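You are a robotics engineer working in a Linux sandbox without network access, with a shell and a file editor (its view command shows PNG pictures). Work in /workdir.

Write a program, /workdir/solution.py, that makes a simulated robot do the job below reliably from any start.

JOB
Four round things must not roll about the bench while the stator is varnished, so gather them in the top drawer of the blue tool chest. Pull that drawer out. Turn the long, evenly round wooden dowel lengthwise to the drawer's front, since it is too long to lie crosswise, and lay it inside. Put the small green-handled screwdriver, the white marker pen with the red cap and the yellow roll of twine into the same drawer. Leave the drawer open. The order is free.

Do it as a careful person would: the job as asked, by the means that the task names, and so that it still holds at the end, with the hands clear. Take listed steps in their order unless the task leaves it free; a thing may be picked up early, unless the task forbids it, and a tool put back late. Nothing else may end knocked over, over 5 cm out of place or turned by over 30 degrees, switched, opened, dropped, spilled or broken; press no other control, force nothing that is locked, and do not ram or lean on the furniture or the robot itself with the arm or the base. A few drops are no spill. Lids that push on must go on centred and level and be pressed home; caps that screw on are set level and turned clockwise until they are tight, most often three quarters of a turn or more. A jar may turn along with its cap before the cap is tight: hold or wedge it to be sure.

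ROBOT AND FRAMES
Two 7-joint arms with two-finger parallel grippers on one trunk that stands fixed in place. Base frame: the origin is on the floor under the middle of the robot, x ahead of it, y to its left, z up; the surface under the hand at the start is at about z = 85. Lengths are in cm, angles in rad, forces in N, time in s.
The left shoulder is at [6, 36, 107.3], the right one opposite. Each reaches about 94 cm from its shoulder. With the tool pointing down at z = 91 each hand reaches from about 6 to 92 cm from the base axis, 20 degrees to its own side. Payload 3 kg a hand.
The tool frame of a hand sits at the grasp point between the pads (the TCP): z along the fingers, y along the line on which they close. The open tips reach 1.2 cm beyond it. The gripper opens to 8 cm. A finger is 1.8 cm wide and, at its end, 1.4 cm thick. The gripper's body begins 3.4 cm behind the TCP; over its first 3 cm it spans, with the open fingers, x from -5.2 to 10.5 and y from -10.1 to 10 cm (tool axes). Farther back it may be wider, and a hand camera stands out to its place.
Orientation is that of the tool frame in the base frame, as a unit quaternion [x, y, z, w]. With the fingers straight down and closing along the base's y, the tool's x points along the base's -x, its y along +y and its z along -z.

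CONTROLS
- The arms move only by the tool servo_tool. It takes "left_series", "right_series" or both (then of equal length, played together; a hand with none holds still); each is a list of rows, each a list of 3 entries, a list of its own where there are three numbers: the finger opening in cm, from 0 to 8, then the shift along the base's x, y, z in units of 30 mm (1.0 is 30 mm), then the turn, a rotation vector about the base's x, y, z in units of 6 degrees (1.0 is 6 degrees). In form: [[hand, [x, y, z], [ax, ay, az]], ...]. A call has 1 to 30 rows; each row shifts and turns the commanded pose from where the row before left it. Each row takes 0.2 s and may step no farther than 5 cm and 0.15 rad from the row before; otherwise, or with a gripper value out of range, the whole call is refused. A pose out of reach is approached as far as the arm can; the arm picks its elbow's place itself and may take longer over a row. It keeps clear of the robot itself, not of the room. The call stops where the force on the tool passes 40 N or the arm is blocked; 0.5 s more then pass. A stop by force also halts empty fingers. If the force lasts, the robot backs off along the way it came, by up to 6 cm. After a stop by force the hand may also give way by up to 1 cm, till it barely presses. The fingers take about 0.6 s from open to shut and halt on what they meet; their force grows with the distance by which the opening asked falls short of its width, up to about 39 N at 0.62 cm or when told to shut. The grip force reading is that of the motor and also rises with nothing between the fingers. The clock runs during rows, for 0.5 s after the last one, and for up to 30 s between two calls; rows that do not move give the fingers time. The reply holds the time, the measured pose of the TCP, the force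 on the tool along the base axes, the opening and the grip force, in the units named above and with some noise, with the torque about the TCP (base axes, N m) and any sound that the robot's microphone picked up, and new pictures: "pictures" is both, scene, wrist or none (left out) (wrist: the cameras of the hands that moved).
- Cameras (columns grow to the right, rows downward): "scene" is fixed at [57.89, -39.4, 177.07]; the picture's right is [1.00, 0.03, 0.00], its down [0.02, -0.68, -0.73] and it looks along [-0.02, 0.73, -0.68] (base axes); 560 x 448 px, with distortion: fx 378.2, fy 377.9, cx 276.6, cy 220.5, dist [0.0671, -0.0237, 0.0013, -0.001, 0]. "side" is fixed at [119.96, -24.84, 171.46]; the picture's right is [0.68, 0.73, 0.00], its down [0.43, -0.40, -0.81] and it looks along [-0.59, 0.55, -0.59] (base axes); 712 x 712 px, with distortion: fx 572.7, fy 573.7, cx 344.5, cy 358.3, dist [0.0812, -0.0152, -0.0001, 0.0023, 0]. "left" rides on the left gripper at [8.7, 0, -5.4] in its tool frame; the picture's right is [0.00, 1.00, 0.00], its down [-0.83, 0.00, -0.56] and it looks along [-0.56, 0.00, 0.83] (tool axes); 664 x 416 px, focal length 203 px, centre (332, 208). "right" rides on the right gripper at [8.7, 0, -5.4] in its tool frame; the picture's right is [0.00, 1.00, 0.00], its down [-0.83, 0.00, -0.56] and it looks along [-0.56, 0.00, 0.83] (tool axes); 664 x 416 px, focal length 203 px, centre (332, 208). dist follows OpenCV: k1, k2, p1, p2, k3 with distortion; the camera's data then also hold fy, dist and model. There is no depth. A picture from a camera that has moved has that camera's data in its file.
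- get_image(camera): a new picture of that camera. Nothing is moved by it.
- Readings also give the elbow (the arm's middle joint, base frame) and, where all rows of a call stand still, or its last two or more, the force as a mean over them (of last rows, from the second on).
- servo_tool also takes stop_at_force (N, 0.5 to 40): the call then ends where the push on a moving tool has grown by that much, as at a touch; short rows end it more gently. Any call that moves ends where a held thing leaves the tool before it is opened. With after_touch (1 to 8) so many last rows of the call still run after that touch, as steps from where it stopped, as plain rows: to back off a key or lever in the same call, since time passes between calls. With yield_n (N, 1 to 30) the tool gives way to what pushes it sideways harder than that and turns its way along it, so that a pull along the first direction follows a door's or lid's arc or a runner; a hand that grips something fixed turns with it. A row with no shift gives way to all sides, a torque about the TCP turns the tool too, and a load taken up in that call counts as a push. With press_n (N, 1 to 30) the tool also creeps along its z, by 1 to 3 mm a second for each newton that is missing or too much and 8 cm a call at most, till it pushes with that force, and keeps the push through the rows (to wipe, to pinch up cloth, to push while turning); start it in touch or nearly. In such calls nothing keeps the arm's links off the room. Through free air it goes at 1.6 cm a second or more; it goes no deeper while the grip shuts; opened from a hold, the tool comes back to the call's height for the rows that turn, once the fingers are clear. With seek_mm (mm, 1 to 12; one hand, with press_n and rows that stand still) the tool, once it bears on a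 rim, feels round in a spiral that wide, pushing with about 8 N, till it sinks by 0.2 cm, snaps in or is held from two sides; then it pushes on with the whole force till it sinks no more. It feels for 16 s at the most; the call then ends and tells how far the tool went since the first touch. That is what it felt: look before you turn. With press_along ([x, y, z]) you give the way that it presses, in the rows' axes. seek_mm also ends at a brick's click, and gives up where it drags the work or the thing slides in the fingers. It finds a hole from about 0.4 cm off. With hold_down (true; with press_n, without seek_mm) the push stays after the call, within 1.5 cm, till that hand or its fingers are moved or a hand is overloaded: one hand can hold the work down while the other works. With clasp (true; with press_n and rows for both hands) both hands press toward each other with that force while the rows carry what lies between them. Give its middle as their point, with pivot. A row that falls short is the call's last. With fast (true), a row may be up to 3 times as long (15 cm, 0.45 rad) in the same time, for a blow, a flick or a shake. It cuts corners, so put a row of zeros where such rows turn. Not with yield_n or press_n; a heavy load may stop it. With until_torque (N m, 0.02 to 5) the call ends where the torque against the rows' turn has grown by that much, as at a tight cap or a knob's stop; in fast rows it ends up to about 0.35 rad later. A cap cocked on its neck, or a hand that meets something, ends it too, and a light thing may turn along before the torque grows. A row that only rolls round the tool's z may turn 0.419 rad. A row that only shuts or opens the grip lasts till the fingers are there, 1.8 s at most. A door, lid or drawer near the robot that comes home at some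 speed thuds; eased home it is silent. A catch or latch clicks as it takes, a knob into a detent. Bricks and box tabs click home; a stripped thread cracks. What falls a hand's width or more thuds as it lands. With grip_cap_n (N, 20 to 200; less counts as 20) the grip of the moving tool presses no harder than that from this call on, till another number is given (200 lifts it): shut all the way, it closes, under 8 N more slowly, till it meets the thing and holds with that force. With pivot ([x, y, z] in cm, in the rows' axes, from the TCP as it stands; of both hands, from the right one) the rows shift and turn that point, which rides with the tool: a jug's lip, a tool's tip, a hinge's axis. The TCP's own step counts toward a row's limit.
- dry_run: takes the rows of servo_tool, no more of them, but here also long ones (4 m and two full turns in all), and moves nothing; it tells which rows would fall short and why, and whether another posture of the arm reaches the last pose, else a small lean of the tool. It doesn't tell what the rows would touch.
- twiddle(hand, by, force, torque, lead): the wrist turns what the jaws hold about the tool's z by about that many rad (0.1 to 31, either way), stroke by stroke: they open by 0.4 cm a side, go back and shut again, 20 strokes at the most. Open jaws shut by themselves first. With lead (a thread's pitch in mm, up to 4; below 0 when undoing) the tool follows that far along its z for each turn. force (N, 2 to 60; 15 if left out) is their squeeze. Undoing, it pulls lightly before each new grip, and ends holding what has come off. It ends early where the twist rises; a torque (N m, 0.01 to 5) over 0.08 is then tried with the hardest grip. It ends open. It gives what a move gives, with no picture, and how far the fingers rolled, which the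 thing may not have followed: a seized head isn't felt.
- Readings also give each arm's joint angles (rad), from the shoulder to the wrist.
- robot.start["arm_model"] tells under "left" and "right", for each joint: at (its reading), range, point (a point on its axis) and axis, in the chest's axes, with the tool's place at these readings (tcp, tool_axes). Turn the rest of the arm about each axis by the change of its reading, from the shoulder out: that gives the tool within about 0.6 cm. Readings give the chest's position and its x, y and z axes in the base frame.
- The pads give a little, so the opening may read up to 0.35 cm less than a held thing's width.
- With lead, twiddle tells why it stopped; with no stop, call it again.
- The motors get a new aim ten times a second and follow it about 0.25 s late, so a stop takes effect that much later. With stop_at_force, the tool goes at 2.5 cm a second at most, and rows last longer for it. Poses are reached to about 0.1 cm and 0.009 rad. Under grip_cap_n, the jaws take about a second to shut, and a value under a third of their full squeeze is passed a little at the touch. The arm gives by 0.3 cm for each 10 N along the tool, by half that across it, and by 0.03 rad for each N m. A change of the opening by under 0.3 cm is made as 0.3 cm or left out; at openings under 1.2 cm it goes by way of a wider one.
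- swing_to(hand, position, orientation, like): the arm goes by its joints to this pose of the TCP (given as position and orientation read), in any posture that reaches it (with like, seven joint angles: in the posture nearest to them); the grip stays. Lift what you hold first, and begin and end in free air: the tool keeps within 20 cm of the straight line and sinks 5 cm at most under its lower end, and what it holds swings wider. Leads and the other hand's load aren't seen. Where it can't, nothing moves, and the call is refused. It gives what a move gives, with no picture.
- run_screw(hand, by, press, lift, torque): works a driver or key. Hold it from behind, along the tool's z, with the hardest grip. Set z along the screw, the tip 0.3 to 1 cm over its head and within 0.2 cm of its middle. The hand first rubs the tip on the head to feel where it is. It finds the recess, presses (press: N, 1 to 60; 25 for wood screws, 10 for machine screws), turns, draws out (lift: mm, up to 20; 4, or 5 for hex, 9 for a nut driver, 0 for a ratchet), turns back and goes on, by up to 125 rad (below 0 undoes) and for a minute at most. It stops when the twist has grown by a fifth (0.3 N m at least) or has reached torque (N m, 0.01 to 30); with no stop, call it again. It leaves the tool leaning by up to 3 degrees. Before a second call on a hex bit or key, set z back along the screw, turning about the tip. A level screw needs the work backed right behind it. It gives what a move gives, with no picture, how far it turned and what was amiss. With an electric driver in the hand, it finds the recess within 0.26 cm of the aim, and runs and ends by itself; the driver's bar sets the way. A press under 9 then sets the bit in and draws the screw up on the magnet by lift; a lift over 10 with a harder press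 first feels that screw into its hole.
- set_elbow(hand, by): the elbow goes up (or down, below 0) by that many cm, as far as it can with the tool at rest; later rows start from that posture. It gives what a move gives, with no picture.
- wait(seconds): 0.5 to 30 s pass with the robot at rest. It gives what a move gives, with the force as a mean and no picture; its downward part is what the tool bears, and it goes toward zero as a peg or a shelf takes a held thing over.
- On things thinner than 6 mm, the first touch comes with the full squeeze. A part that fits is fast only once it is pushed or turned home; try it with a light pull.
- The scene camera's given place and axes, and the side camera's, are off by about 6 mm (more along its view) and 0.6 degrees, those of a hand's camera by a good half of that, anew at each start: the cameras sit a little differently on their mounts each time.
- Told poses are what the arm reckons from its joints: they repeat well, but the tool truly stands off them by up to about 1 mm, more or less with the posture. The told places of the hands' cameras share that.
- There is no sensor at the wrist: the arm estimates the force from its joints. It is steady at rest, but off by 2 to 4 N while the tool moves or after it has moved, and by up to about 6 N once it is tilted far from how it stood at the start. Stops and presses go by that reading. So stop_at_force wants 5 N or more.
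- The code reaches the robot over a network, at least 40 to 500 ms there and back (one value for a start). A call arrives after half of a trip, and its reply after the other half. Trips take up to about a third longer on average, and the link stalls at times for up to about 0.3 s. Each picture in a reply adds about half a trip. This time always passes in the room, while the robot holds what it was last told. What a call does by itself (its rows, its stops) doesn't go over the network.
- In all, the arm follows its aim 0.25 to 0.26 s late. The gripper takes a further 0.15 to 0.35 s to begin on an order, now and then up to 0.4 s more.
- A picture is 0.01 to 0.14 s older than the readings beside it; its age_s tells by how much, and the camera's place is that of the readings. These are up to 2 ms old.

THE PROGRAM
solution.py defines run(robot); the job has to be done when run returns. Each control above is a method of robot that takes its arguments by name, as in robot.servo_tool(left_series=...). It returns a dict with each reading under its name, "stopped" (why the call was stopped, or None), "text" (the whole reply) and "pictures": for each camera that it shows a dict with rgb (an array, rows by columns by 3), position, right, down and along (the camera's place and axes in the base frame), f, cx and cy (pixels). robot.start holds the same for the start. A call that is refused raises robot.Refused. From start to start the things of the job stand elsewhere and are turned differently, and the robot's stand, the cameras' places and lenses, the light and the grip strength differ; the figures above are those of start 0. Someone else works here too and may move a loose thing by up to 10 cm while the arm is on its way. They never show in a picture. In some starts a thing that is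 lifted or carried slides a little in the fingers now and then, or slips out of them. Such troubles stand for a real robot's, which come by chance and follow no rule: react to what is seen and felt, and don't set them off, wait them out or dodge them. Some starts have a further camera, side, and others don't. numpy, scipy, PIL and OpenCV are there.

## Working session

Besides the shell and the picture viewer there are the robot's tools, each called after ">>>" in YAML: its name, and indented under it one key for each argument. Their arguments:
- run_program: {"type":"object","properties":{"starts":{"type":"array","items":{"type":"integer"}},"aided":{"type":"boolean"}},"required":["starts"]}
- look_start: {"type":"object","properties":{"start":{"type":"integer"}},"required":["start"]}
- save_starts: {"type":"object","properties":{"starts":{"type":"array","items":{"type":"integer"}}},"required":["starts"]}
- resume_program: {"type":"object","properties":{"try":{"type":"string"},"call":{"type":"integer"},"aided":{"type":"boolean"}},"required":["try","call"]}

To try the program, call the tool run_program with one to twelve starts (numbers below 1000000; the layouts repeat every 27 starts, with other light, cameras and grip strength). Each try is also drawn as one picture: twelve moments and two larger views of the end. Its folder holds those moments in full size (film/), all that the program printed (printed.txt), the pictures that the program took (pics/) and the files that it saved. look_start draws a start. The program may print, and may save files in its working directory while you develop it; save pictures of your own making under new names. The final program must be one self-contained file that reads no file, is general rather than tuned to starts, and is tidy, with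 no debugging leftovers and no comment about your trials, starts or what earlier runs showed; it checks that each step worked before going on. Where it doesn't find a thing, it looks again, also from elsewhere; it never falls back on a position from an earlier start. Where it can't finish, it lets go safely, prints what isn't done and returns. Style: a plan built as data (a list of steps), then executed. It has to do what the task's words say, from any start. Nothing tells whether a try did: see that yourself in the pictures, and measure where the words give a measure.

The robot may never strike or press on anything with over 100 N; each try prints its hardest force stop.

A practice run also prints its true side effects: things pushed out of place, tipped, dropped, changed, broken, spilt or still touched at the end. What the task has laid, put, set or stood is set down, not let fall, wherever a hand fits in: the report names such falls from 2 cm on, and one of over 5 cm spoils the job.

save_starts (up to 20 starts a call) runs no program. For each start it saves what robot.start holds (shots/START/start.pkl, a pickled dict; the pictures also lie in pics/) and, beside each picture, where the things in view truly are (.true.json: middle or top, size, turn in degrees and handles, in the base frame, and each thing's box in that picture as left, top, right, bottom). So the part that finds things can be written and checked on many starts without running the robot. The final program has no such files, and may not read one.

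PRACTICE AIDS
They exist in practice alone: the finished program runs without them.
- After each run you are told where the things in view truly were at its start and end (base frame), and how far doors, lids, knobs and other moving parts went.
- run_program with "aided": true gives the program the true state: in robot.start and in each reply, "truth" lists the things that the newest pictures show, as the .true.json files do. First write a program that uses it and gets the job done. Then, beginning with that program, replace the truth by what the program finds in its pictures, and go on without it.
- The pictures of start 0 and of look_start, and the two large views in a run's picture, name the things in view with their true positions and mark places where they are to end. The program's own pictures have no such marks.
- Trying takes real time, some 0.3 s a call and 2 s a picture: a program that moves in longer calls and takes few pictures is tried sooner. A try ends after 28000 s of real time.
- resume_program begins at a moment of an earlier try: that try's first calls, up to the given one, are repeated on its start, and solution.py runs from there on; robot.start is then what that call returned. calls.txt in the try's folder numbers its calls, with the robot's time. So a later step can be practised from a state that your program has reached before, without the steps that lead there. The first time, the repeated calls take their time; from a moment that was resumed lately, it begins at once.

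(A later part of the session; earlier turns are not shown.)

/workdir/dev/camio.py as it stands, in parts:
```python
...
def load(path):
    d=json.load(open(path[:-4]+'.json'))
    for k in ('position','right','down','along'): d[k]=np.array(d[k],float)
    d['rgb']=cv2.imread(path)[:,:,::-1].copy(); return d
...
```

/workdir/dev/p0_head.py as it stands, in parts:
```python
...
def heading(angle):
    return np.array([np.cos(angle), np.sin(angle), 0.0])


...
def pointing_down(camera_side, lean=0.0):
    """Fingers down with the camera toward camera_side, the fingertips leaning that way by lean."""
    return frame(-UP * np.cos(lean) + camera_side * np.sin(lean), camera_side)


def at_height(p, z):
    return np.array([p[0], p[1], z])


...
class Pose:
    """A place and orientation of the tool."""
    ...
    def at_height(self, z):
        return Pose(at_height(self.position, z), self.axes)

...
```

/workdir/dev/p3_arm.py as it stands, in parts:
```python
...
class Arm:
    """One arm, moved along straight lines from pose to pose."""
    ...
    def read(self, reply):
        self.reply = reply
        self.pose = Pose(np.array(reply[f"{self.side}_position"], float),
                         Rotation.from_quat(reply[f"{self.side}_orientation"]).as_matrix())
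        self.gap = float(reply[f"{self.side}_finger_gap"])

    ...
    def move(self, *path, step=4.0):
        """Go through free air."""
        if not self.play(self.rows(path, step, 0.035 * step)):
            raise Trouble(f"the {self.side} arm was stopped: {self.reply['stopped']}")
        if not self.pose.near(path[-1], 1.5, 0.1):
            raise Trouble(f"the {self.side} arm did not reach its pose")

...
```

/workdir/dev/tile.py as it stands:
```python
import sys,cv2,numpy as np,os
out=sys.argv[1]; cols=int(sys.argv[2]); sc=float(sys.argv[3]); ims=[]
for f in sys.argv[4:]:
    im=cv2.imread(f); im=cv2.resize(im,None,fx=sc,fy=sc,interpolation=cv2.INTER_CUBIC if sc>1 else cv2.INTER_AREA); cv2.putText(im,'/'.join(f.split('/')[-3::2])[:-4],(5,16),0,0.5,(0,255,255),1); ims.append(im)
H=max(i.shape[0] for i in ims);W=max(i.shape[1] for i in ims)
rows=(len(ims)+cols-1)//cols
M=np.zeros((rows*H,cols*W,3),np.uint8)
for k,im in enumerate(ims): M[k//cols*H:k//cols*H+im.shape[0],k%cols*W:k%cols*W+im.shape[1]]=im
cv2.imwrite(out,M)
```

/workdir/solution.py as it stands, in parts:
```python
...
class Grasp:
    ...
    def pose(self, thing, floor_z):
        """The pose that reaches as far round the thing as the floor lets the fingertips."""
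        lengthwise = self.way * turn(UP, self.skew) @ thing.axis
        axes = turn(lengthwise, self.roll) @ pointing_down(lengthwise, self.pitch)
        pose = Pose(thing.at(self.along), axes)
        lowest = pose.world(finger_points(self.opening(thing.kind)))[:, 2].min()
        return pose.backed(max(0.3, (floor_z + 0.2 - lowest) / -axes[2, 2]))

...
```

```bash
cd /workdir/dev && sed -n 316,345p ../runs/008_start2/log.txt | cut -c1-230; echo; grep -n 'measure_drawer' ../runs/008_start15/log.txt | cut -c1-120; tail -75 ../runs/008_start15/log.txt | cut -c1-230
```

```text
  TRUE moved lacing twine roll [67.5 28.  87.7] -> [66.9 26.8 87.7] -117.0
< find_thing wooden [63.09 31.65 86.38] yaw58 f0.78 err(-0.0 0.1 0.1 0) [0.5s]
  place cost 2.38 at [11.    3.7  23.38] ang 90 n3 [0.2s]
  place cost 0.32 at [11.    6.5  23.38] ang -90 n3 [0.0s]
  no more places [0.5s]
  no more places [0.5s]
< grasp (Grasp(t3.5 way1 p0 r-12 k0 play1.6 run7), True) [4.1s]
  #152 t404 n17  p[ 59.74  29.16 120.03][35.1   7.98 35.03] F[ 1. -2.  2.] gap4.39/0 q[-1.3  1.1  2.   1.9 -1.   1.6 -1.3] 
  #153 t416 n30 {'stop_': 12} p[60.68 30.82 94.01][33.2   7.92  9.01] F[-1. -2.  2.] gap4.39/0 q[-1.4  1.3  1.6  2.2 -1.4  1.2 -1.2] 
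  #154 t418 n6 {'stop_': 12} p[63.59 35.54 93.97][27.65  7.95  8.97] F[ 0. -3.  0.] gap4.39/0 q[-1.4  1.3  1.6  2.1 -1.4  1.2 -1.4] 
  #155 pic k44
  TRUE moved small screwdriver [ 54.5  67.6 108. ] -> [ 55.   68.3 108. ] 60.0
  TRUE moved marker pen [ 57.1  62.7 107.9] -> [ 57.6  63.4 107.9] -121.0
< refine ['refine_lying', 'pick'] wooden [63.04 31.64 86.38] yaw59 f0.61 err(-0.1 0.2 0.1 1) moved 0.08 
  #156 t423 n18 {'stop_': 6.0} p[64.72 34.84 87.37][27.66  9.28  2.37] F[-0. -1.  0.] gap4.39/0 q[-1.3  1.4  1.4  2.1 -1.5  1.1 -1.3] stopped in row 18 (left hand): the arm was blocked; the commanded pose is now the measured one
  #157 t424 n1  p[64.72 34.87 87.58][27.64  9.26  2.58] F[-0. -1. -0.] gap4.39/0 q[-1.3  1.4  1.4  2.1 -1.5  1.2 -1.3] 
  #158 t426 n3  p[64.72 34.87 87.59][27.64  9.26  2.59] F[ 0. -1.  0.] gap2.74/31 q[-1.3  1.4  1.4  2.1 -1.5  1.2 -1.3] 
> look_at_load ()
  #159 pic k45
  TRUE inhand k45 [-3.54 -0.01  1.33] {'yaw': 59.0, 'tilt': 13, 'foot_top_z': [84.7, 88.0]}
  TRUE moved small screwdriver [ 55.   68.3 108. ] -> [ 55.3  68.8 108. ] 60.0
  TRUE moved marker pen [ 57.6  63.4 107.9] -> [ 57.8  63.9 107.9] -121.0
< refine ['look_at_load', 'g'] wooden [62.68 31.05 86.39] yaw59 f0.36 err(-0.8 0.0 0.1 -0) moved 0.71 inhand [-4.32 -0.01  1.24] [ 1.    0.   -0.01] <- [-3.61 -0.01  1.24] [ 1.  0. -0.]
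> leave ()
  #160 t427 n4  p[63.59 35.47 93.92][27.71  7.99  8.92] F[ 0. -3. -2.] gap2.74/31 q[-1.4  1.3  1.6  2.1 -1.4  1.2 -1.4] 
  #161 t429 n4  p[59.6  29.24 94.04][35.11  7.81  9.04] F[ 1. -1.  1.] gap2.74/31 q[-1.3  1.3  1.6  2.3 -1.4  1.2 -1.2] 
  #162 t431 n8  p[ 59.72  29.25 110.08][35.04  7.91 25.08] F[ 0. -0. -2.] gap2.74/31 q[-1.4  1.2  1.9  2.1 -1.1  1.4 -1.3] 
  #163 t433 n5  p[ 59.71  29.2  119.94][35.08  7.93 34.94] F[-1. -1.  0.] gap2.74/31 q[-1.3  1.1  2.   1.9 -1.   1.6 -1.3] 
> look_at_load ()
  #164 pic k46

65:< measure_drawer chest [71.47 62.91 85.  ] 238.54 drawn 17.60 f0.57 err [-0.1   0.18  0.  ] [0.1s]
  #43 t86 n3  p[ 60.73  45.14 109.6 ][20.76  0.11 24.6 ] F[-0. -3.  1.] gap4.21/0 q[-1.8  0.   1.9  2.4 -1.9  1.4  0.9] 
> leave ()
  #44 t87 n3  p[ 58.    40.93 109.37][25.78 -0.02 24.37] F[-1. -4.  1.] gap4.21/0 q[-1.7  0.1  2.   2.5 -1.8  1.5  0.9] 
  #45 t89 n8  p[ 63.11  40.49 122.98][23.49  4.57 37.98] F[-0. -2. -1.] gap4.21/0 q[-1.8  0.3  2.1  2.3 -1.9  1.5  0.5] 
  #46 t95 n23  p[ 63.07  40.46 122.94][23.53  4.55 37.94] F[ 2. -0. -1.] gap4.21/0 q[-1.3  0.7  1.8  1.6 -0.7  1.7 -0.2] 
> inspect_drawer ()
> look_at_chest ()
  #47 t98 n12  p[ 55.58  62.1  125.05][  8.98 -13.13  40.05] F[ 0. -1. -1.] gap8.00/0 q[-1.8  0.5  1.7  1.6 -0.5  1.7  0.9] 
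  #48 pic k17
  #49 t99 n4  p[ 67.46  54.61 124.01][ 9.17  0.91 39.01] F[-0.  1. -0.] gap8.00/0 q[-1.1  0.6  1.3  1.2 -0.6  1.7  1. ] 
  #50 pic k18
< measure_drawer chest [71.47 62.91 85.  ] 238.54 drawn 17.60 f0.57 err [-0.1   0.18  0.  ] [0.1s]
< find_thing screwd [ 62.37  72.41 108.05] yaw144 f0.24 err(59.4 22.0 22.0 84) [0.7s]
< find_thing marker [ 59.91  50.   107.93] yaw36 f0.20 err(27.2 7.3 22.0 0) [0.5s]
< find_thing roll o [ 63.37  72.29 109.75] yaw103 f0.00 err(-23.1 39.2 22.0 -51) [0.4s]
< find_thing wooden [ 56.92  77.4  108.38] yaw7 f0.00 err(35.6 29.6 22.1 -51) [0.5s]
> stow (screwdriver)
> pick (screwdriver)
> sight (screwdriver)
> sight_near (screwdriver)
  #51 t105 n12  p[ 48.32  12.03 120.  ][55.48  6.8  35.  ] F[-0. -1. -0.] gap8.00/0 q[-1.3  0.6  2.1  2.  -0.5  1.5  0.4] 
  #52 pic k19
< find_thing screwd [51.59  9.9  86.05] yaw60 f0.76 err(-0.1 0.0 -0.0 0) [0.5s]
  no more places [0.7s]
  no more places [0.6s]
  no more places [0.7s]
  no more places [1.1s]
< grasp (Grasp(t-4.5 way1 p-15 r0 k0 play3.0 run7), False) [5.8s]
  #53 t115 n14  p[ 50.27   7.67 120.02][58.18 10.74 35.02] F[ 2. -0. -1.] gap5.10/0 q[-0.9  1.   2.   1.8 -0.7  1.6 -0.9] 
  #54 t126 n28 {'stop_': 12} p[50.26  7.68 93.38][58.18 10.73  8.38] F[ 1. -1. -0.] gap5.10/0 q[-0.9  1.2  1.5  2.2 -1.1  1.2 -0.9] 
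  #55 pic k20
< refine ['refine_lying', 'pick'] screwd [51.89 10.16 86.05] yaw60 f0.78 err(0.2 -0.1 -0.0 -0) moved 0.40 
  #56 t130 n18 {'stop_': 6.0} p[49.63  6.24 86.56][59.74 10.94  1.56] F[1. 0. 0.] gap5.10/0 q[-0.8  1.2  1.4  2.2 -1.2  1.1 -0.9] 
  #57 t132 n3  p[49.65  6.16 86.58][59.8  11.    1.58] F[ 1. -0.  0.] gap2.00/38 q[-0.8  1.2  1.4  2.2 -1.2  1.1 -0.9] 
> look_at_load ()
  #58 pic k21
  TRUE inhand k21 [ 4.21  0.03 -0.64] {'yaw': 60.0, 'tilt': 0, 'foot_top_z': [85.0, 87.2]}
< refine ['look_at_load', 'g'] screwd [52.51 11.12 86.56] yaw60 f0.32 err(1.5 0.0 0.5 -0) moved 1.90 inhand [ 5.54 -0.01 -1.47] [ 0.94  0.   -0.35] <- [ 4.29 -0.01 -0.63] [ 0.97  0.   -0.26]
> leave ()
  #59 t134 n4  p[50.42  7.78 93.31][58.01 10.81  8.31] F[ 0. -1. -0.] gap2.00/38 q[-0.9  1.2  1.6  2.2 -1.1  1.2 -0.9] 
  #60 t136 n9  p[ 50.55   7.71 110.04][58.   10.96 25.04] F[ 2. -2. -2.] gap2.00/38 q[-0.9  1.1  1.9  2.  -0.8  1.4 -0.9] 
  #61 t138 n5  p[ 50.47   7.8  119.95][57.97 10.85 34.95] F[ 2. -0. -1.] gap2.00/38 q[-0.9  1.   2.   1.8 -0.7  1.6 -0.9] 
> look_at_load ()
  #62 pic k22
  TRUE inhand k22 [ 4.32  0.04 -0.57] {'yaw': 59.0, 'tilt': 0, 'foot_top_z': [118.3, 120.5]}
< refine ['look_at_load', 'g'] screwd [ 53.12  12.32 119.18] yaw59 f0.56 err(0.9 0.1 -0.2 0) moved 1.19 inhand [ 5.26 -0.01 -0.6 ] [ 0.98  0.   -0.21] <- [ 4.29 -0.01 -0.63] [ 0.97  0.   -0.26]
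< bench_path (P[47.65 17.97 86.56][50.76  3.13  1.56] z[-0.25  0.09 -0.97] x-20, P[49.37 17.35 93.32][50.4   4.92  8.32] z[-0.25  0.09 -0.97] x-20, P[ 49.37  17.35 110.  ][50.4   4.92 25.  ] z[-0.25  0.09 -0.97] x-20, P[ 49.37  17
> lay ()
  #63 t145 n16  p[ 49.39  17.47 119.97][50.28  4.88 34.97] F[ 0. -1. -0.] gap2.00/38 q[-0.8  1.2  2.1  1.7 -0.9  2.2 -2.2] 
  #64 t152 n30 {'stop_': 8} p[ 49.39  17.43 107.9 ][50.32  4.9  22.9 ] F[ 1. -1. -0.] gap2.00/37 q[-0.9  1.4  2.   2.  -1.   2.  -2.2] 
  #65 t158 n30 {'stop_': 8} p[49.42 17.45 95.95][50.29  4.91 10.95] F[ 2. -1. -0.] gap2.00/38 q[-1.   1.4  1.7  2.1 -1.2  1.8 -2.3] 
  #66 t160 n23 {'stop_': 8} p[49.51 17.51 94.97][50.19  4.96  9.97] F[ 0. -2. -0.] gap2.00/38 q[-1.   1.4  1.7  2.2 -1.2  1.8 -2.3] stopped in row 5 (left hand): the arm was blocked (forearm on something outside); the commanded po
! lay: the screwdriver met something on its way down
! stow: the screwdriver met something on its way down
> recover ()
> leave ()
  #67 t162 n8  p[ 49.35  17.29 109.98][50.46  4.94 24.98] F[ 2. -2. -1.] gap2.00/38 q[-0.9  1.3  2.   2.  -0.9  2.  -2.3] 
  #68 t164 n6  p[ 49.41  17.41 119.98][50.32  4.93 34.98] F[ 2. -0. -0.] gap2.00/38 q[-0.8  1.2  2.1  1.7 -0.8  2.1 -2.3] 
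> stow (screwdriver)
  no more places [1.4s]
Traceback (most recent call last):
  File "solution.py", line 1454, in run
    try: _run(_Proxy(robot))
         ~~~~^^^^^^^^^^^^^^^
  File "solution.py", line 1362, in run
    job.stow(kind)
    ~~~~~~~~^^^^^^
  File "solution.py", line 1429, in g
    try: r = f(*a, **k)
             ~^^^^^^^^^
  File "solution.py", line 1337, in stow
    _, path = next(self.planner(kind).drawer_paths(self.held))
              ~~~~^^^^^^^^^^^^^^^^^^^^^^^^^^^^^^^^^^^^^^^^^^^^
StopIteration
```

```bash
cd /workdir/dev && ls ../runs/008_start15 ../runs/008_start15/film; python - <<'E'
import pickle,numpy as np
np.set_printoptions(precision=3,suppress=True,linewidth=200)
s=pickle.load(open('/workdir/shots/0/start.pkl','rb'))
print([k for k in s])
m=s['arm_model']['left']
print(m)
print(s['left_joint angles'],s['left_elbow'])
E
cat ../runs/008_start15/calls.txt | sed -n 60,70p | cut -c1-250
```

```text
../runs/008_start15:
calls.txt
film
film.png
log.txt
pics
printed.txt
relief.png
solution.py
state.npz

../runs/008_start15/film:
00_0s.png
01_12s.png
02_18s.png
03_29s.png
04_59s.png
05_80s.png
06_86s.png
07_105s.png
08_115s.png
09_133s.png
10_145s.png
11_164s.png
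['stopped', 'text', 'time_s', 'left_position', 'left_orientation', 'left_contact_force', 'left_ft_torque', 'left_finger_gap', 'left_grip_force', 'left_joint angles', 'left_elbow', 'right_position', 'right_orientation', 'right_contact_force', 'right_ft_torque', 'right_finger_gap', 'right_grip_force', 'right_joint angles', 'right_elbow', 'chest position', 'chest axes', 'pictures', 'arm_model']
{'at': [-0.05096, -0.79151, -0.14748, 2.07293, -0.11013, 1.85284, -0.18553], 'range': [[-2.86234, 2.86234], [-1.72788, 1.72788], [-2.86234, 2.86234], [0.10472, 3.03687], [-2.86234, 2.86234], [-0.57596, 3.12414], [-3.64774, 2.07694]], 'point': [[6.0, 36.0, 0.0], [6.0, 36.0, 0.0], [-16.45, 34.85, 22.21], [-10.79, 36.36, 28.01], [23.05, 43.62, 46.59], [23.05, 43.62, 46.59], [31.7, 45.26, 35.89]], 'axis': [[0.0, 0.0, -1.0], [-0.0509, 0.9987, 0.0], [0.7105, 0.0362, -0.7027], [-0.1536, 0.9826, -0.1046], [-0.9439, -0.1772, -0.2787], [-0.1847, 0.9828, 0.0009], [-0.0003, -0.001, 1.0]], 'slides': [False, False, False, False, False, False, False], 'tcp': [31.7, 45.27, 25.89], 'tool_axes': [[-1.0, -0.0004, -0.0003], [-0.0004, 1.0, 0.001], [0.0003, 0.001, -1.0]]}
[-0.051, -0.792, -0.148, 2.073, -0.11, 1.854, -0.185] [-10.81, 36.4, 135.29]
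60 135.8 s servo_tool
61 137.5 s servo_tool
62 137.6 s get_image
63 144.9 s servo_tool
64 151.5 s servo_tool
65 158.1 s servo_tool
66 159.5 s servo_tool
67 161.8 s servo_tool
68 163.6 s servo_tool
```

```bash
cd /workdir/dev && python tile.py /workdir/view/a.png 2 1.0 ../runs/008_start15/film/10_145s.png ../runs/008_start15/film/11_164s.png ../runs/008_start15/film/08_115s.png ../runs/008_start15/film/09_133s.png; ls ../runs/008_start17/film
```

```text
00_0s.png
01_17s.png
02_57s.png
03_81s.png
04_104s.png
05_133s.png
06_169s.png
07_206s.png
08_250s.png
09_297s.png
10_350s.png
11_401s.png
```

View /workdir/view/a.png

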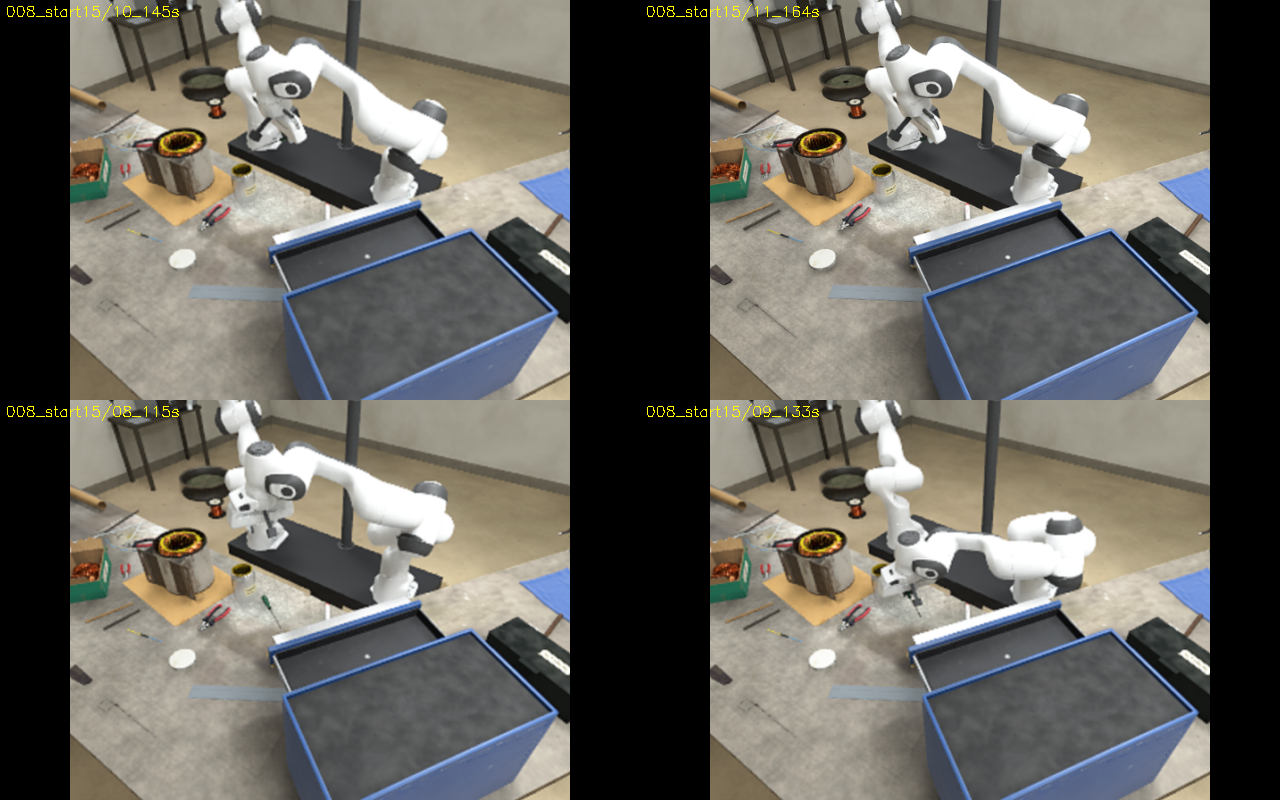

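```bash
cd /workdir/dev && cat > ex4.py <<'E'

def run(robot):
    np.set_printoptions(precision=1, suppress=True, linewidth=200)
    arm = Arm(robot, "left"); arm.opening = 0
    def show(tag): print(tag, 't%.0f' % arm.reply['time_s'], arm.pose.position, np.array(arm.reply['left_elbow']), np.array(arm.reply['left_joint angles']), arm.reply['stopped'])
    show('start')
    arm.read(robot.set_elbow(hand='left', by=30)); show('elbow'); print(arm.reply['text'][:400])
    arm.read(robot.set_elbow(hand='left', by=30)); show('elbow')
    p = arm.pose
    for z in (110, 100, 92):
        arm.move(p.at_height(z)); show('down')
    arm.move(p); show('up')
    q = Pose(np.array([60, 29, 120.]), pointing_down(heading(np.radians(58))))
    arm.move(q); show('over dowel')
    arm.read(robot.set_elbow(hand='left', by=30)); show('elbow')
    arm.move(q.at_height(95)); show('down')
    arm.move(q); show('up')
    q = Pose(np.array([56, 62, 125.]), pointing_down(heading(np.radians(-121))))
    arm.move(q); show('over drawer')
    arm.read(robot.set_elbow(hand='left', by=30)); show('elbow')
E
cat p0_head.py p3_arm.py ex4.py > ../solution.py
```

```text
(no output)
```

>>> resume_program:
  try: "008_start15"
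  call: 63
  aided: true

```text
start 15: the program ran to its end; ended at 168 s after 12 calls; force stops 0; side effects: green screwdriver is still touched; picture: runs/009_start15/film.png
truly, at the start (base frame, cm): top tool chest drawer middle [74.8, 68.2, 108.0], slid to 0.0 (shut 0.0, open 17.5); wooden dowel middle [63.2, 31.5, 86.3], turned 58.0 degrees; small screwdriver middle [51.7, 10.0, 86.1], turned 60.0 degrees; marker pen middle [42.2, 28.1, 85.9], turned 36.0 degrees; lacing twine roll middle [66.9, 26.9, 87.7], turned -116.0 degrees
truly, at the end (base frame, cm): top tool chest drawer middle [65.8, 53.3, 108.0], slid to 17.5 (shut 0.0, open 17.5); wooden dowel middle [63.2, 31.5, 86.3], turned 58.0 degrees; top tool chest drawer inside top [68.7, 58.1, 107.0], turned -31.0 degrees; small screwdriver middle [53.8, 58.3, 125.6], turned -122.0 degrees; marker pen middle [42.2, 28.1, 85.9], turned 36.0 degrees; lacing twine roll middle [66.9, 26.9, 87.7], turned -116.0 degrees; second tool chest drawer middle [74.8, 68.2, 102.4], slid to 0.0 (shut 0.0, open 17.5); third tool chest drawer middle [74.8, 68.2, 96.8], slid to 0.0 (shut 0.0, open 17.5); bottom tool chest drawer middle [74.7, 68.0, 90.2], slid to 0.0 (shut 0.0, open 17.5); slot insulation sheet middle [52.9, 46.5, 85.0], its own corners [[37.2, 51.0, 85.0], [38.9, 38.0, 85.1], [68.7, 42.0, 85.0], [66.9, 55.0, 85.0]], 100% lying open
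truly, parts that move: top tool chest drawer slides from 0 (shut) to 175 (open) mm: 0 at the start, 0 to 175 on the way, 175 at the end; second tool chest drawer slides from 0 (shut) to 175 (open) mm: 0 at the start, 0 to 0 on the way, 0 at the end; diagonal pliers handle turns from 0 (shut) to 32 (open) degrees: 0 at the start, 0 to 0 on the way, 0 at the end; third tool chest drawer slides from 0 (shut) to 175 (open) mm: 0 at the start, 0 to 0 on the way, 0 at the end; bottom tool chest drawer slides from 0 (shut) to 175 (open) mm: 0 at the start, 0 to 0 on the way, 0 at the end
start t145 [ 49.4  17.5 120. ] [ 30.8  51.1 122.2] [-0.8  1.2  2.1  1.7 -0.9  2.2 -2.2] None
elbow t147 [ 49.4  17.4 119.9] [ 13.5  39.9 138.9] [-1.5  0.3  2.1  1.8 -0.2  1.7 -2.9] None
time_s: 147.0
left_position: [49.38, 17.44, 119.92]
left_orientation: [0.976, -0.171, -0.131, -0.021]
left_contact_force: [1.3, -1.2, -0.3]
left_ft_torque: [0.14, 0.1, -0.15]
left_finger_gap: 2.0
left_grip_force: 38.1
left_joint angles: [-1.525, 0.253, 2.054, 1.815, -0.162, 1.707, -2.918]
left_elbow: [13.51, 39.91, 138.9]
left hand out of reach, approached as far as the arm can: row 1
right_positi
elbow t148 [ 49.4  17.4 119.9] [ 12.   37.3 139.4] [-1.8  0.2  2.3  1.8 -0.1  1.7 -3. ] None
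down t149 [ 49.4  17.5 110. ] [ 12.3  36.6 139.3] [-1.8  0.1  2.3  2.1 -0.1  1.4 -3. ] None
down t151 [ 49.4  17.3 100. ] [ 13.7  32.3 138.8] [-1.8 -0.   2.2  2.2  0.   1.2 -3.1] None
down t152 [49.4 17.4 92. ] [ 15.6  26.7 137.1] [-1.9 -0.2  2.3  2.3  0.2  1.  -3.2] None
up t154 [ 49.3  17.5 119.9] [ 12.   37.4 139.4] [-1.8  0.2  2.3  1.8 -0.1  1.7 -3. ] None
over dowel t157 [ 60.   28.9 120. ] [ 12.7  37.4 139.2] [-2.   0.1  2.2  1.8 -0.1  1.4 -1.9] None
elbow t158 [ 60.  29. 120.] [ 12.7  37.3 139.2] [-2.   0.1  2.2  1.8 -0.1  1.4 -1.9] None
down t160 [60.  28.9 94.9] [ 18.1  28.8 136.8] [-2.1 -0.2  2.2  2.2  0.3  0.8 -2.2] None
up t162 [ 60.   29.1 120. ] [ 12.6  37.5 139.2] [-2.   0.1  2.2  1.8 -0.1  1.4 -1.9] None
over drawer t168 [ 56.   62.  125.1] [ 14.7  38.8 138.7] [-2.5 -0.1  1.9  1.6  0.1  1.5  0.5] None
elbow t168 [ 56.   61.9 125. ] [ 14.7  38.9 138.7] [-2.5 -0.1  1.9  1.6  0.1  1.5  0.5] None
```

```bash
cd /workdir/dev && for r in ../runs/008_start*; do echo $r; grep -A3 'TRUE inhand' $r/log.txt | grep 'TRUE inhand\|look_at_load.,' | sed "s/{'yaw.*//; s/< refine \['look_at_load', 'g'\]//; s/\[[^]]*\] yaw[-0-9]* //; s/err([^)]*) moved [0-9.]* //" | paste - - | cut -c1-190; done
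```

```text
../runs/008_start10
  TRUE inhand k21 [-5.65  0.08  0.37] 	 screwd f0.59 inhand [-6.39  0.02  0.9 ] [-1.    0.    0.07] <- [-5.53  0.02  0.51] [-1.  0.  0.]
  TRUE inhand k22 [-5.69  0.04  0.48] 	 screwd f0.72 inhand [-6.2   0.02  0.84] [-1.    0.    0.06] <- [-5.53  0.02  0.51] [-1.  0.  0.]
  TRUE inhand k23 [-5.43 -0.09  0.48] 	 screwd f0.72 inhand [-5.99  0.02  0.73] [-1.    0.    0.05] <- [-5.53  0.02  0.51] [-1.  0.  0.]
  TRUE inhand k24 [-5.46 -0.04  0.49] 	 screwd f0.62 inhand [-6.36  0.02  0.67] [-1.    0.    0.03] <- [-5.53  0.02  0.51] [-1.  0.  0.]
  TRUE inhand k29 [-0.07 -0.02  0.55] 	 marker f0.66 inhand [-0.37 -0.02  0.51] [ 1.   -0.   -0.01] <- [-0.24 -0.02  0.51] [ 1.   -0.   -0.01]
  TRUE inhand k30 [-0.11  0.06  0.57] 	 marker f0.72 inhand [-0.43 -0.02  0.51] [ 1. -0. -0.] <- [-0.24 -0.02  0.51] [ 1.   -0.   -0.01]
  TRUE inhand k31 [0.03 0.07 0.6 ] 	 marker f0.67 inhand [-0.13 -0.02  0.51] [ 1. -0.  0.] <- [-0.24 -0.02  0.51] [ 1.   -0.   -0.01]
  TRUE inhand k32 [-0.01  0.02  0.48] 	 marker f0.44 inhand [-0.24 -0.02  0.5 ] [ 1.   -0.    0.02] <- [-0.24 -0.02  0.51] [ 1.   -0.   -0.01]
  TRUE inhand k45 [-3.56  0.03  0.77] 	 wooden f0.49 inhand [-3.48 -0.01  0.68] [ 1. -0.  0.] <- [-3.48 -0.01  0.68] [ 1. -0.  0.]
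  TRUE inhand k46 [-3.66 -0.05  0.76] 	 wooden f0.63 inhand [-3.56 -0.01  0.68] [ 1. -0. -0.] <- [-3.48 -0.01  0.68] [ 1. -0.  0.]
  TRUE inhand k47 [-3.46 -0.13  0.75] 	 wooden f0.72 inhand [-3.48 -0.01  0.68] [ 1.   -0.    0.02] <- [-3.48 -0.01  0.68] [ 1. -0.  0.]
  TRUE inhand k48 [-3.51 -0.09  0.74] 	 wooden f0.64 inhand [-3.58 -0.01  0.68] [ 1.   -0.    0.05] <- [-3.48 -0.01  0.68] [ 1. -0.  0.]
../runs/008_start15
  TRUE inhand k21 [ 4.21  0.03 -0.64] 	 screwd f0.32 inhand [ 5.54 -0.01 -1.47] [ 0.94  0.   -0.35] <- [ 4.29 -0.01 -0.63] [ 0.97  0.   -0.26]
  TRUE inhand k22 [ 4.32  0.04 -0.57] 	 screwd f0.56 inhand [ 5.26 -0.01 -0.6 ] [ 0.98  0.   -0.21] <- [ 4.29 -0.01 -0.63] [ 0.97  0.   -0.26]
../runs/008_start17
  TRUE inhand k21 [-5.35 -0.04 -0.72] 	 screwd f0.77 inhand [-5.73 -0.12 -0.39] [-0.98  0.   -0.17] <- [-5.31 -0.12 -0.78] [-0.97  0.   -0.26]
  TRUE inhand k22 [-5.37 -0.02 -0.71] 	 screwd f0.66 inhand [-5.67 -0.12 -0.41] [-0.98  0.   -0.18] <- [-5.31 -0.12 -0.78] [-0.97  0.   -0.26]
  TRUE inhand k23 [-5.41 -0.03 -0.78] 	 screwd f0.73 inhand [-5.66 -0.12 -0.34] [-0.99  0.   -0.17] <- [-5.31 -0.12 -0.78] [-0.97  0.   -0.26]
  TRUE inhand k24 [-5.45 -0.03 -0.75] 	 screwd f0.78 inhand [-5.7  -0.12 -0.33] [-0.99  0.   -0.16] <- [-5.31 -0.12 -0.78] [-0.97  0.   -0.26]
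  TRUE inhand k29 [-0.33  0.11  0.54] 	 marker f0.63 inhand [-0.32 -0.02  0.51] [ 1. -0. -0.] <- [-0.32 -0.02  0.51] [ 1. -0.  0.]
  TRUE inhand k30 [-0.26  0.14  0.47] 	 marker f0.74 inhand [-0.42 -0.02  0.51] [ 1.   -0.    0.02] <- [-0.32 -0.02  0.51] [ 1. -0.  0.]
  TRUE inhand k31 [-0.29  0.1   0.55] 	 marker f0.70 inhand [-0.27 -0.02  0.51] [ 1.   -0.    0.01] <- [-0.32 -0.02  0.51] [ 1. -0.  0.]
  TRUE inhand k32 [-0.35  0.11  0.5 ] 	 marker f0.44 inhand [-0.38 -0.02  0.51] [ 1.   -0.    0.01] <- [-0.32 -0.02  0.51] [ 1. -0.  0.]
  TRUE inhand k45 [-3.44  0.1   0.78] 	 wooden f0.40 inhand [-4.36  0.04  0.69] [ 1.   -0.   -0.01] <- [-3.53  0.04  0.69] [ 1. -0.  0.]
  TRUE inhand k46 [-3.5   0.01  0.73] 	 wooden f0.65 inhand [-3.63  0.04  0.69] [ 1.   -0.    0.04] <- [-3.53  0.04  0.69] [ 1. -0.  0.]
  TRUE inhand k47 [-3.41 -0.01  0.77] 	 wooden f0.80 inhand [-3.53  0.04  0.69] [ 1.   -0.   -0.01] <- [-3.53  0.04  0.69] [ 1. -0.  0.]
  TRUE inhand k48 [-3.45 -0.01  0.79] 	 wooden f0.67 inhand [-3.38  0.04  0.69] [ 1.   -0.   -0.06] <- [-3.53  0.04  0.69] [ 1. -0.  0.]
../runs/008_start2
  TRUE inhand k21 [-7.25  0.16  0.42] 	 screwd f0.49 inhand [-5.65 -0.04  1.33] [-0.99 -0.01  0.17] <- [-6.5  -0.04  0.42] [-1.   -0.01  0.  ]
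  TRUE inhand k22 [-7.28  0.14  0.42] 	 screwd f0.53 inhand [-5.75 -0.04  1.19] [-0.99 -0.01  0.14] <- [-6.5  -0.04  0.42] [-1.   -0.01  0.  ]
  TRUE inhand k23 [-7.32  0.15  0.43] 	 screwd f0.34 inhand [-6.35 -0.04  0.59] [-1.   -0.01  0.03] <- [-6.5  -0.04  0.42] [-1.   -0.01  0.  ]
  TRUE inhand k24 [-7.24  0.12  0.38] 	 screwd f0.20 inhand [-6.83 -0.04 -0.73] [-0.98 -0.01 -0.21] <- [-6.5  -0.04  0.42] [-1.   -0.01  0.  ]
  TRUE inhand k29 [-0.27  0.08  0.56] 	 marker f0.66 inhand [-0.41  0.01  0.52] [ 1. -0. -0.] <- [-0.26  0.01  0.52] [ 1. -0. -0.]
  TRUE inhand k30 [-0.34  0.19  0.53] 	 marker f0.53 inhand [-0.51  0.01  0.52] [ 1. -0. -0.] <- [-0.26  0.01  0.52] [ 1. -0. -0.]
  TRUE inhand k31 [-0.36  0.19  0.62] 	 marker f0.57 inhand [-0.48  0.01  0.52] [ 1.   -0.    0.01] <- [-0.26  0.01  0.52] [ 1. -0. -0.]
  TRUE inhand k32 [-0.29  0.17  0.53] 	 marker f0.47 inhand [-0.4   0.01  0.51] [ 1.   -0.    0.02] <- [-0.26  0.01  0.52] [ 1. -0. -0.]
  TRUE inhand k45 [-3.54 -0.01  1.33] 	 wooden f0.36 inhand [-4.32 -0.01  1.24] [ 1.    0.   -0.01] <- [-3.61 -0.01  1.24] [ 1.  0. -0.]
  TRUE inhand k46 [-3.57  0.04  1.38] 	 wooden f0.74 inhand [-3.71 -0.01  1.24] [ 1.    0.   -0.01] <- [-3.61 -0.01  1.24] [ 1.  0. -0.]
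  TRUE inhand k47 [-3.57  0.04  1.39] 	 wooden f0.80 inhand [-3.51 -0.01  1.24] [ 1.  0. -0.] <- [-3.61 -0.01  1.24] [ 1.  0. -0.]
  TRUE inhand k48 [-3.55 -0.06  1.3 ] 	 wooden f0.77 inhand [-3.51 -0.01  1.24] [1.   0.   0.01] <- [-3.61 -0.01  1.24] [ 1.  0. -0.]
../runs/008_start21
  TRUE inhand k21 [4.47 0.03 0.37] 	 screwd f0.73 inhand [ 4.35 -0.04  1.45] [-0.98  0.    0.18] <- [ 4.46 -0.04  0.44] [-1.  0. -0.]
  TRUE inhand k22 [4.45 0.04 0.43] 	 screwd f0.62 inhand [ 4.4  -0.04  1.62] [-0.98  0.    0.21] <- [ 4.46 -0.04  0.44] [-1.  0. -0.]
  TRUE inhand k23 [4.51 0.   0.33] 	 screwd f0.61 inhand [ 4.41 -0.04  1.4 ] [-0.98  0.    0.17] <- [ 4.46 -0.04  0.44] [-1.  0. -0.]
  TRUE inhand k26 [-5.63 -0.09  0.51] 	 screwd f0.39 inhand [-6.21 -0.05  1.04] [-1.   -0.    0.09] <- [-5.55 -0.05  0.51] [-1. -0. -0.]
  TRUE inhand k27 [-5.51  0.02  0.52] 	 screwd f0.76 inhand [-6.14 -0.05  0.84] [-1.   -0.    0.06] <- [-5.55 -0.05  0.51] [-1. -0. -0.]
  TRUE inhand k28 [-5.67 -0.04  0.52] 	 screwd f0.62 inhand [-6.08 -0.05  0.85] [-1.   -0.    0.06] <- [-5.55 -0.05  0.51] [-1. -0. -0.]
  TRUE inhand k29 [-5.65  0.05  0.6 ] 	 screwd f0.56 inhand [-6.52 -0.05  0.91] [-1.   -0.    0.07] <- [-5.55 -0.05  0.51] [-1. -0. -0.]
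  TRUE inhand k36 [-0.23  0.08  0.58] 	 marker f0.39 inhand [-0.22  0.02  0.57] [ 1.  -0.  -0.1] <- [-0.27  0.02  0.54] [ 1. -0.  0.]
  TRUE inhand k37 [-0.25  0.11  0.52] 	 marker f0.76 inhand [-0.38  0.02  0.54] [ 1.   -0.    0.01] <- [-0.27  0.02  0.54] [ 1. -0.  0.]
  TRUE inhand k38 [-0.47  0.17  0.66] 	 marker f0.74 inhand [-0.64  0.02  0.54] [ 1.   -0.    0.01] <- [-0.27  0.02  0.54] [ 1. -0.  0.]
  TRUE inhand k39 [-0.44  0.2   0.58] 	 marker f0.67 inhand [-0.53  0.02  0.53] [ 1.   -0.    0.02] <- [-0.27  0.02  0.54] [ 1. -0.  0.]
  TRUE inhand k52 [-3.65 -0.11  1.01] 	 wooden f0.51 inhand [-3.75  0.01  0.94] [ 1.   -0.   -0.05] <- [-3.56  0.01  0.94] [ 1. -0.  0.]
  TRUE inhand k53 [-3.65  0.01  0.94] 	 wooden f0.60 inhand [-3.75  0.01  0.94] [ 1.   -0.   -0.05] <- [-3.56  0.01  0.94] [ 1. -0.  0.]
  TRUE inhand k54 [-3.71  0.09  1.01] 	 wooden f0.67 inhand [-3.65  0.01  0.94] [ 1. -0. -0.] <- [-3.56  0.01  0.94] [ 1. -0.  0.]
  TRUE inhand k55 [-3.72  0.05  1.05] 	 wooden f0.68 inhand [-3.66  0.01  0.94] [ 1.   -0.    0.01] <- [-3.56  0.01  0.94] [ 1. -0.  0.]
../runs/008_start24
  TRUE inhand k21 [-7.35 -0.02 -1.34] 	 screwd f0.50 inhand [-7.77  0.05 -1.79] [-0.95 -0.   -0.33] <- [-7.3   0.05 -1.3 ] [-0.96 -0.   -0.26]
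  TRUE inhand k22 [-7.34  0.08 -1.33] 	 screwd f0.52 inhand [-7.85  0.05 -1.02] [-0.98 -0.   -0.19] <- [-7.3   0.05 -1.3 ] [-0.96 -0.   -0.26]
  TRUE inhand k23 [-7.44  0.07 -1.31] 	 screwd f0.60 inhand [-7.56  0.05 -1.37] [-0.96 -0.   -0.26] <- [-7.3   0.05 -1.3 ] [-0.96 -0.   -0.26]
  TRUE inhand k24 [-7.38  0.09 -1.33] 	 screwd f0.74 inhand [-8.69  0.05 -0.77] [-0.99 -0.   -0.11] <- [-7.3   0.05 -1.3 ] [-0.96 -0.   -0.26]
  TRUE inhand k29 [-0.25  0.11  0.54] 	 marker f0.43 inhand [-0.5  -0.02  0.51] [ 0.99 -0.    0.12] <- [-0.25 -0.02  0.55] [ 1. -0.  0.]
  TRUE inhand k30 [-0.18  0.11  0.54] 	 marker f0.55 inhand [-0.4  -0.02  0.55] [ 1. -0.  0.] <- [-0.25 -0.02  0.55] [ 1. -0.  0.]
  TRUE inhand k31 [-0.27  0.15  0.54] 	 marker f0.67 inhand [-0.25 -0.02  0.54] [ 1.   -0.    0.02] <- [-0.25 -0.02  0.55] [ 1. -0.  0.]
  TRUE inhand k32 [-0.21  0.2   0.5 ] 	 marker f0.75 inhand [-0.25 -0.02  0.54] [ 1.   -0.    0.03] <- [-0.25 -0.02  0.55] [ 1. -0.  0.]
  TRUE inhand k45 [-3.45 -0.01  0.79] 	 wooden f0.51 inhand [-3.51 -0.03  0.72] [ 1.   -0.    0.04] <- [-3.51 -0.03  0.72] [ 1. -0.  0.]
  TRUE inhand k46 [-3.46 -0.06  0.73] 	 wooden f0.58 inhand [-3.7  -0.03  0.72] [ 1.   -0.    0.01] <- [-3.51 -0.03  0.72] [ 1. -0.  0.]
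  TRUE inhand k47 [-3.42  0.05  0.81] 	 wooden f0.77 inhand [-3.61 -0.03  0.72] [ 1.   -0.    0.01] <- [-3.51 -0.03  0.72] [ 1. -0.  0.]
  TRUE inhand k48 [-3.47  0.07  0.74] 	 wooden f0.71 inhand [-3.51 -0.03  0.72] [ 1.   -0.    0.01] <- [-3.51 -0.03  0.72] [ 1. -0.  0.]
../runs/008_start4
  TRUE inhand k21 [-4.87  0.23 -0.73] 	 screwd f0.62 inhand [-5.32  0.02 -0.58] [-0.98 -0.   -0.2 ] <- [-5.3   0.02 -0.88] [-0.97 -0.   -0.26]
  TRUE inhand k22 [-4.8   0.3  -0.73] 	 screwd f0.76 inhand [-5.29  0.02 -0.43] [-0.98 -0.   -0.18] <- [-5.3   0.02 -0.88] [-0.97 -0.   -0.26]
  TRUE inhand k23 [-4.84  0.33 -0.78] 	 screwd f0.70 inhand [-4.97  0.02 -1.53] [-0.92 -0.   -0.38] <- [-5.3   0.02 -0.88] [-0.97 -0.   -0.26]
  TRUE inhand k24 [-4.85  0.28 -0.8 ] 	 screwd f0.87 inhand [-5.32  0.02 -0.39] [-0.99 -0.   -0.17] <- [-5.3   0.02 -0.88] [-0.97 -0.   -0.26]
  TRUE inhand k29 [ 0.49 -0.16  0.62] 	 marker f0.68 inhand [0.34 0.03 0.59] [-1.    0.   -0.02] <- [0.28 0.03 0.59] [-1.  0.  0.]
  TRUE inhand k30 [ 0.47 -0.16  0.6 ] 	 marker f0.67 inhand [0.3  0.03 0.6 ] [-1.    0.   -0.03] <- [0.28 0.03 0.59] [-1.  0.  0.]
  TRUE inhand k31 [ 0.56 -0.05  0.59] 	 marker f0.69 inhand [0.43 0.03 0.6 ] [-1.    0.   -0.04] <- [0.28 0.03 0.59] [-1.  0.  0.]
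  TRUE inhand k32 [ 0.44 -0.07  0.51] 	 marker f0.77 inhand [0.36 0.03 0.61] [-1.    0.   -0.06] <- [0.28 0.03 0.59] [-1.  0.  0.]
  TRUE inhand k45 [-3.61 -0.08  0.81] 	 wooden f0.67 inhand [-3.65  0.05  0.73] [ 1.   -0.   -0.01] <- [-3.44  0.05  0.73] [ 1. -0.  0.]
  TRUE inhand k46 [-3.67 -0.02  0.91] 	 wooden f0.60 inhand [-3.59  0.05  0.73] [ 1.   -0.   -0.02] <- [-3.44  0.05  0.73] [ 1. -0.  0.]
  TRUE inhand k47 [-3.67  0.03  0.94] 	 wooden f0.68 inhand [-3.72  0.05  0.73] [ 1.   -0.   -0.08] <- [-3.44  0.05  0.73] [ 1. -0.  0.]
  TRUE inhand k48 [-3.66  0.04  0.87] 	 wooden f0.62 inhand [-3.77  0.05  0.73] [ 1.   -0.    0.05] <- [-3.44  0.05  0.73] [ 1. -0.  0.]
../runs/008_start7
  TRUE inhand k21 [ 5.38  0.08 -0.91] 	 screwd f0.55 inhand [ 6.38  0.06 -1.23] [ 0.96 -0.   -0.28] <- [ 5.31  0.07 -0.81] [ 0.97 -0.   -0.26]
  TRUE inhand k22 [ 5.44  0.06 -0.83] 	 screwd f0.66 inhand [ 4.85  0.07 -0.79] [ 0.96 -0.   -0.28] <- [ 5.31  0.07 -0.81] [ 0.97 -0.   -0.26]
  TRUE inhand k23 [ 5.37  0.07 -0.87] 	 screwd f0.50 inhand [ 6.19  0.07 -1.08] [ 0.96 -0.   -0.26] <- [ 5.31  0.07 -0.81] [ 0.97 -0.   -0.26]
  TRUE inhand k26 [-5.66 -0.1   0.44] 	 screwd f0.49 inhand [-6.26 -0.   -0.14] [-1.   -0.01 -0.09] <- [-5.56  0.    0.37] [-1.   -0.01 -0.  ]
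  TRUE inhand k27 [-5.76 -0.03  0.58] 	 screwd f0.63 inhand [-5.86 -0.    0.91] [-1.   -0.01  0.1 ] <- [-5.56  0.    0.37] [-1.   -0.01 -0.  ]
  TRUE inhand k28 [-5.71 -0.03  0.63] 	 screwd f0.48 inhand [-5.86 -0.    0.92] [-1.   -0.01  0.1 ] <- [-5.56  0.    0.37] [-1.   -0.01 -0.  ]
  TRUE inhand k29 [-5.7  -0.05  0.62] 	 screwd f0.30 inhand [-6.5  -0.01  0.21] [-1.   -0.01 -0.03] <- [-5.56  0.    0.37] [-1.   -0.01 -0.  ]
  TRUE inhand k34 [-0.4   0.13  0.57] 	 marker f0.68 inhand [-0.42  0.02  0.55] [ 1.    0.   -0.01] <- [-0.33  0.02  0.55] [ 1.    0.   -0.01]
  TRUE inhand k35 [-0.36  0.12  0.56] 	 marker f0.73 inhand [-0.44  0.02  0.55] [ 1.    0.   -0.01] <- [-0.33  0.02  0.55] [ 1.    0.   -0.01]
  TRUE inhand k36 [-0.37  0.06  0.61] 	 marker f0.53 inhand [-0.48  0.02  0.55] [ 1.    0.   -0.01] <- [-0.33  0.02  0.55] [ 1.    0.   -0.01]
  TRUE inhand k37 [-0.43  0.13  0.52] 	 marker f0.43 inhand [-0.46  0.02  0.55] [1.   0.   0.02] <- [-0.33  0.02  0.55] [ 1.    0.   -0.01]
  TRUE inhand k50 [ 3.45 -0.05  0.46] 	 wooden f0.56 inhand [3.51 0.03 0.33] [-1. -0.  0.] <- [3.51 0.03 0.33] [-1. -0.  0.]
  TRUE inhand k51 [3.38 0.02 0.5 ] 	 wooden f0.54 inhand [5.66 0.04 0.33] [-0.99 -0.    0.13] <- [3.51 0.03 0.33] [-1. -0.  0.]
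  TRUE inhand k52 [3.4  0.01 0.79] 	 wooden f0.73 inhand [5.03 0.03 0.33] [-1.   -0.   -0.05] <- [3.51 0.03 0.33] [-1. -0.  0.]
  TRUE inhand k53 [ 3.36 -0.03  0.55] 	 wooden f0.68 inhand [3.82 0.03 0.33] [-1.   -0.   -0.01] <- [3.51 0.03 0.33] [-1. -0.  0.]
```

```bash
cd /workdir/dev && grep -A3 'grasp (Grasp' ../runs/008_start10/log.txt | head -0; grep "refine_lying', 'pick'\] roll\|find_thing roll.*f0.[5-9]" ../runs/008_start*/log.txt | sed 's/..\/runs\/008_//; s/log.txt//' | cut -c1-150 | awk 'NR%1==0' | grep -v find_thing | head -40; grep -B6 'has moved' ../runs/008_start10/log.txt | head -9 | cut -c1-200
```

```text
start10/:< refine ['refine_lying', 'pick'] roll o [73.9  20.66 87.75] yaw-28 f0.47 err(2.3 -0.2 0.0 -2) moved 2.13 
start10/:< refine ['refine_lying', 'pick'] roll o [73.92 20.74 87.75] yaw-27 f0.43 err(2.3 -0.2 0.0 -1) moved 2.12 
start10/:< refine ['refine_lying', 'pick'] roll o [73.44 20.99 87.75] yaw-27 f0.46 err(1.8 -0.1 0.0 -1) moved 1.56 
start10/:< refine ['refine_lying', 'pick'] roll o [74.01 20.65 87.75] yaw-27 f0.45 err(2.4 -0.2 0.0 -1) moved 2.12 
start17/:< refine ['refine_lying', 'pick'] roll o [67.29 26.64 87.75] yaw153 f0.72 err(0.5 -0.1 0.0 -1) moved 0.31 
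start17/:< refine ['refine_lying', 'pick'] roll o [67.34 26.51 87.75] yaw-28 f0.71 err(0.5 -0.1 0.0 -1) moved 0.42 
start17/:< refine ['refine_lying', 'pick'] roll o [67.89 26.03 87.75] yaw-28 f0.65 err(1.1 -0.2 0.0 -1) moved 0.92 
start17/:< refine ['refine_lying', 'pick'] roll o [67.87 25.96 87.75] yaw154 f0.66 err(1.0 -0.1 0.0 1) moved 0.92 
start2/:< refine ['refine_lying', 'pick'] roll o [67.38 26.67 87.75] yaw153 f0.75 err(0.5 0.0 0.0 -1) moved 0.49 
start2/:< refine ['refine_lying', 'pick'] roll o [67.41 26.64 87.75] yaw154 f0.72 err(0.6 -0.0 0.0 -0) moved 0.54 
start2/:< refine ['refine_lying', 'pick'] roll o [67.95 27.79 87.75] yaw153 f0.72 err(0.5 -0.1 0.0 -1) moved 0.35 
start2/:< refine ['refine_lying', 'pick'] roll o [67.84 27.71 87.75] yaw-27 f0.72 err(0.4 -0.1 0.0 -1) moved 0.23 
start21/:< refine ['refine_lying', 'pick'] roll o [77.48 16.5  87.75] yaw-27 f0.70 err(0.7 -0.1 0.0 -1) moved 0.58 
start21/:< refine ['refine_lying', 'pick'] roll o [77.49 16.56 87.75] yaw-27 f0.72 err(0.7 -0.0 0.0 -0) moved 0.56 
start21/:< refine ['refine_lying', 'pick'] roll o [77.56 16.51 87.75] yaw152 f0.71 err(0.8 -0.0 0.0 -1) moved 0.52 
start21/:< refine ['refine_lying', 'pick'] roll o [77.45 16.65 87.75] yaw-28 f0.72 err(0.6 -0.1 0.0 -1) moved 0.52 
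start24/:< refine ['refine_lying', 'pick'] roll o [77.45 16.49 87.75] yaw-28 f0.72 err(0.7 -0.1 0.0 -2) moved 0.44 
start24/:< refine ['refine_lying', 'pick'] roll o [77.5  16.46 87.75] yaw153 f0.74 err(0.6 -0.2 0.0 -0) moved 0.53 
start24/:< refine ['refine_lying', 'pick'] roll o [77.45 16.25 87.75] yaw-25 f0.75 err(0.7 -0.2 0.0 2) moved 0.61 
start24/:< refine ['refine_lying', 'pick'] roll o [78.07 17.34 87.75] yaw-25 f0.72 err(0.7 -0.2 0.0 -0) moved 0.57 
start4/:< refine ['refine_lying', 'pick'] roll o [67.6  31.55 87.75] yaw153 f0.71 err(0.8 -0.0 0.0 -1) moved 0.53 
start4/:< refine ['refine_lying', 'pick'] roll o [67.61 31.71 87.75] yaw153 f0.69 err(0.6 0.1 0.0 -1) moved 0.48 
start4/:< refine ['refine_lying', 'pick'] roll o [67.79 31.81 87.75] yaw-26 f0.70 err(0.7 0.1 0.0 1) moved 0.62 
start4/:< refine ['refine_lying', 'pick'] roll o [67.82 32.32 87.75] yaw-26 f0.72 err(0.5 0.3 0.0 -0) moved 0.47 
start7/:< refine ['refine_lying', 'pick'] roll o [62.31 26.69 87.75] yaw-27 f0.73 err(0.5 -0.0 0.0 -1) moved 0.43 
start7/:< refine ['refine_lying', 'pick'] roll o [62.84 27.9  87.75] yaw-29 f0.73 err(0.4 -0.0 0.0 -1) moved 0.46 
start7/:< refine ['refine_lying', 'pick'] roll o [62.23 26.77 87.75] yaw-30 f0.75 err(0.4 0.0 0.0 -1) moved 0.35 
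start7/:< refine ['refine_lying', 'pick'] roll o [62.89 27.91 87.75] yaw150 f0.73 err(0.3 -0.0 0.0 -1) moved 0.35 
< find_thing roll o [72.14 21.85 87.75] yaw-27 f0.66 err(0.2 0.1 0.0 -1) [0.3s]
< grasp (Grasp(t-2.0 way-1 p-30 r0 k0 play3.0 run7), False) [1.0s]
  #105 t245 n6  p[ 67.    24.28 119.92][33.93  9.74 34.92] F[-1. -2. -1.] gap7.96/0 q[-0.2 -0.1  0.3  2.   0.3  0.7 -0.5] 
  #106 t256 n27 {'stop_': 12} p[67.08 24.45 94.03][33.75  9.72  9.03] F[-2. -1.  0.] gap7.96/0 q[-0.2  0.3  0.4  2.3  0.3  0.1 -0.6] 
  #107 pic k36
< refine ['refine_lying', 'pick'] roll o [73.9  20.66 87.75] yaw-28 f0.47 err(2.3 -0.2 0.0 -2) moved 2.13 
! pick: the roll of twine has moved
! stow: the roll of twine has moved
--
```

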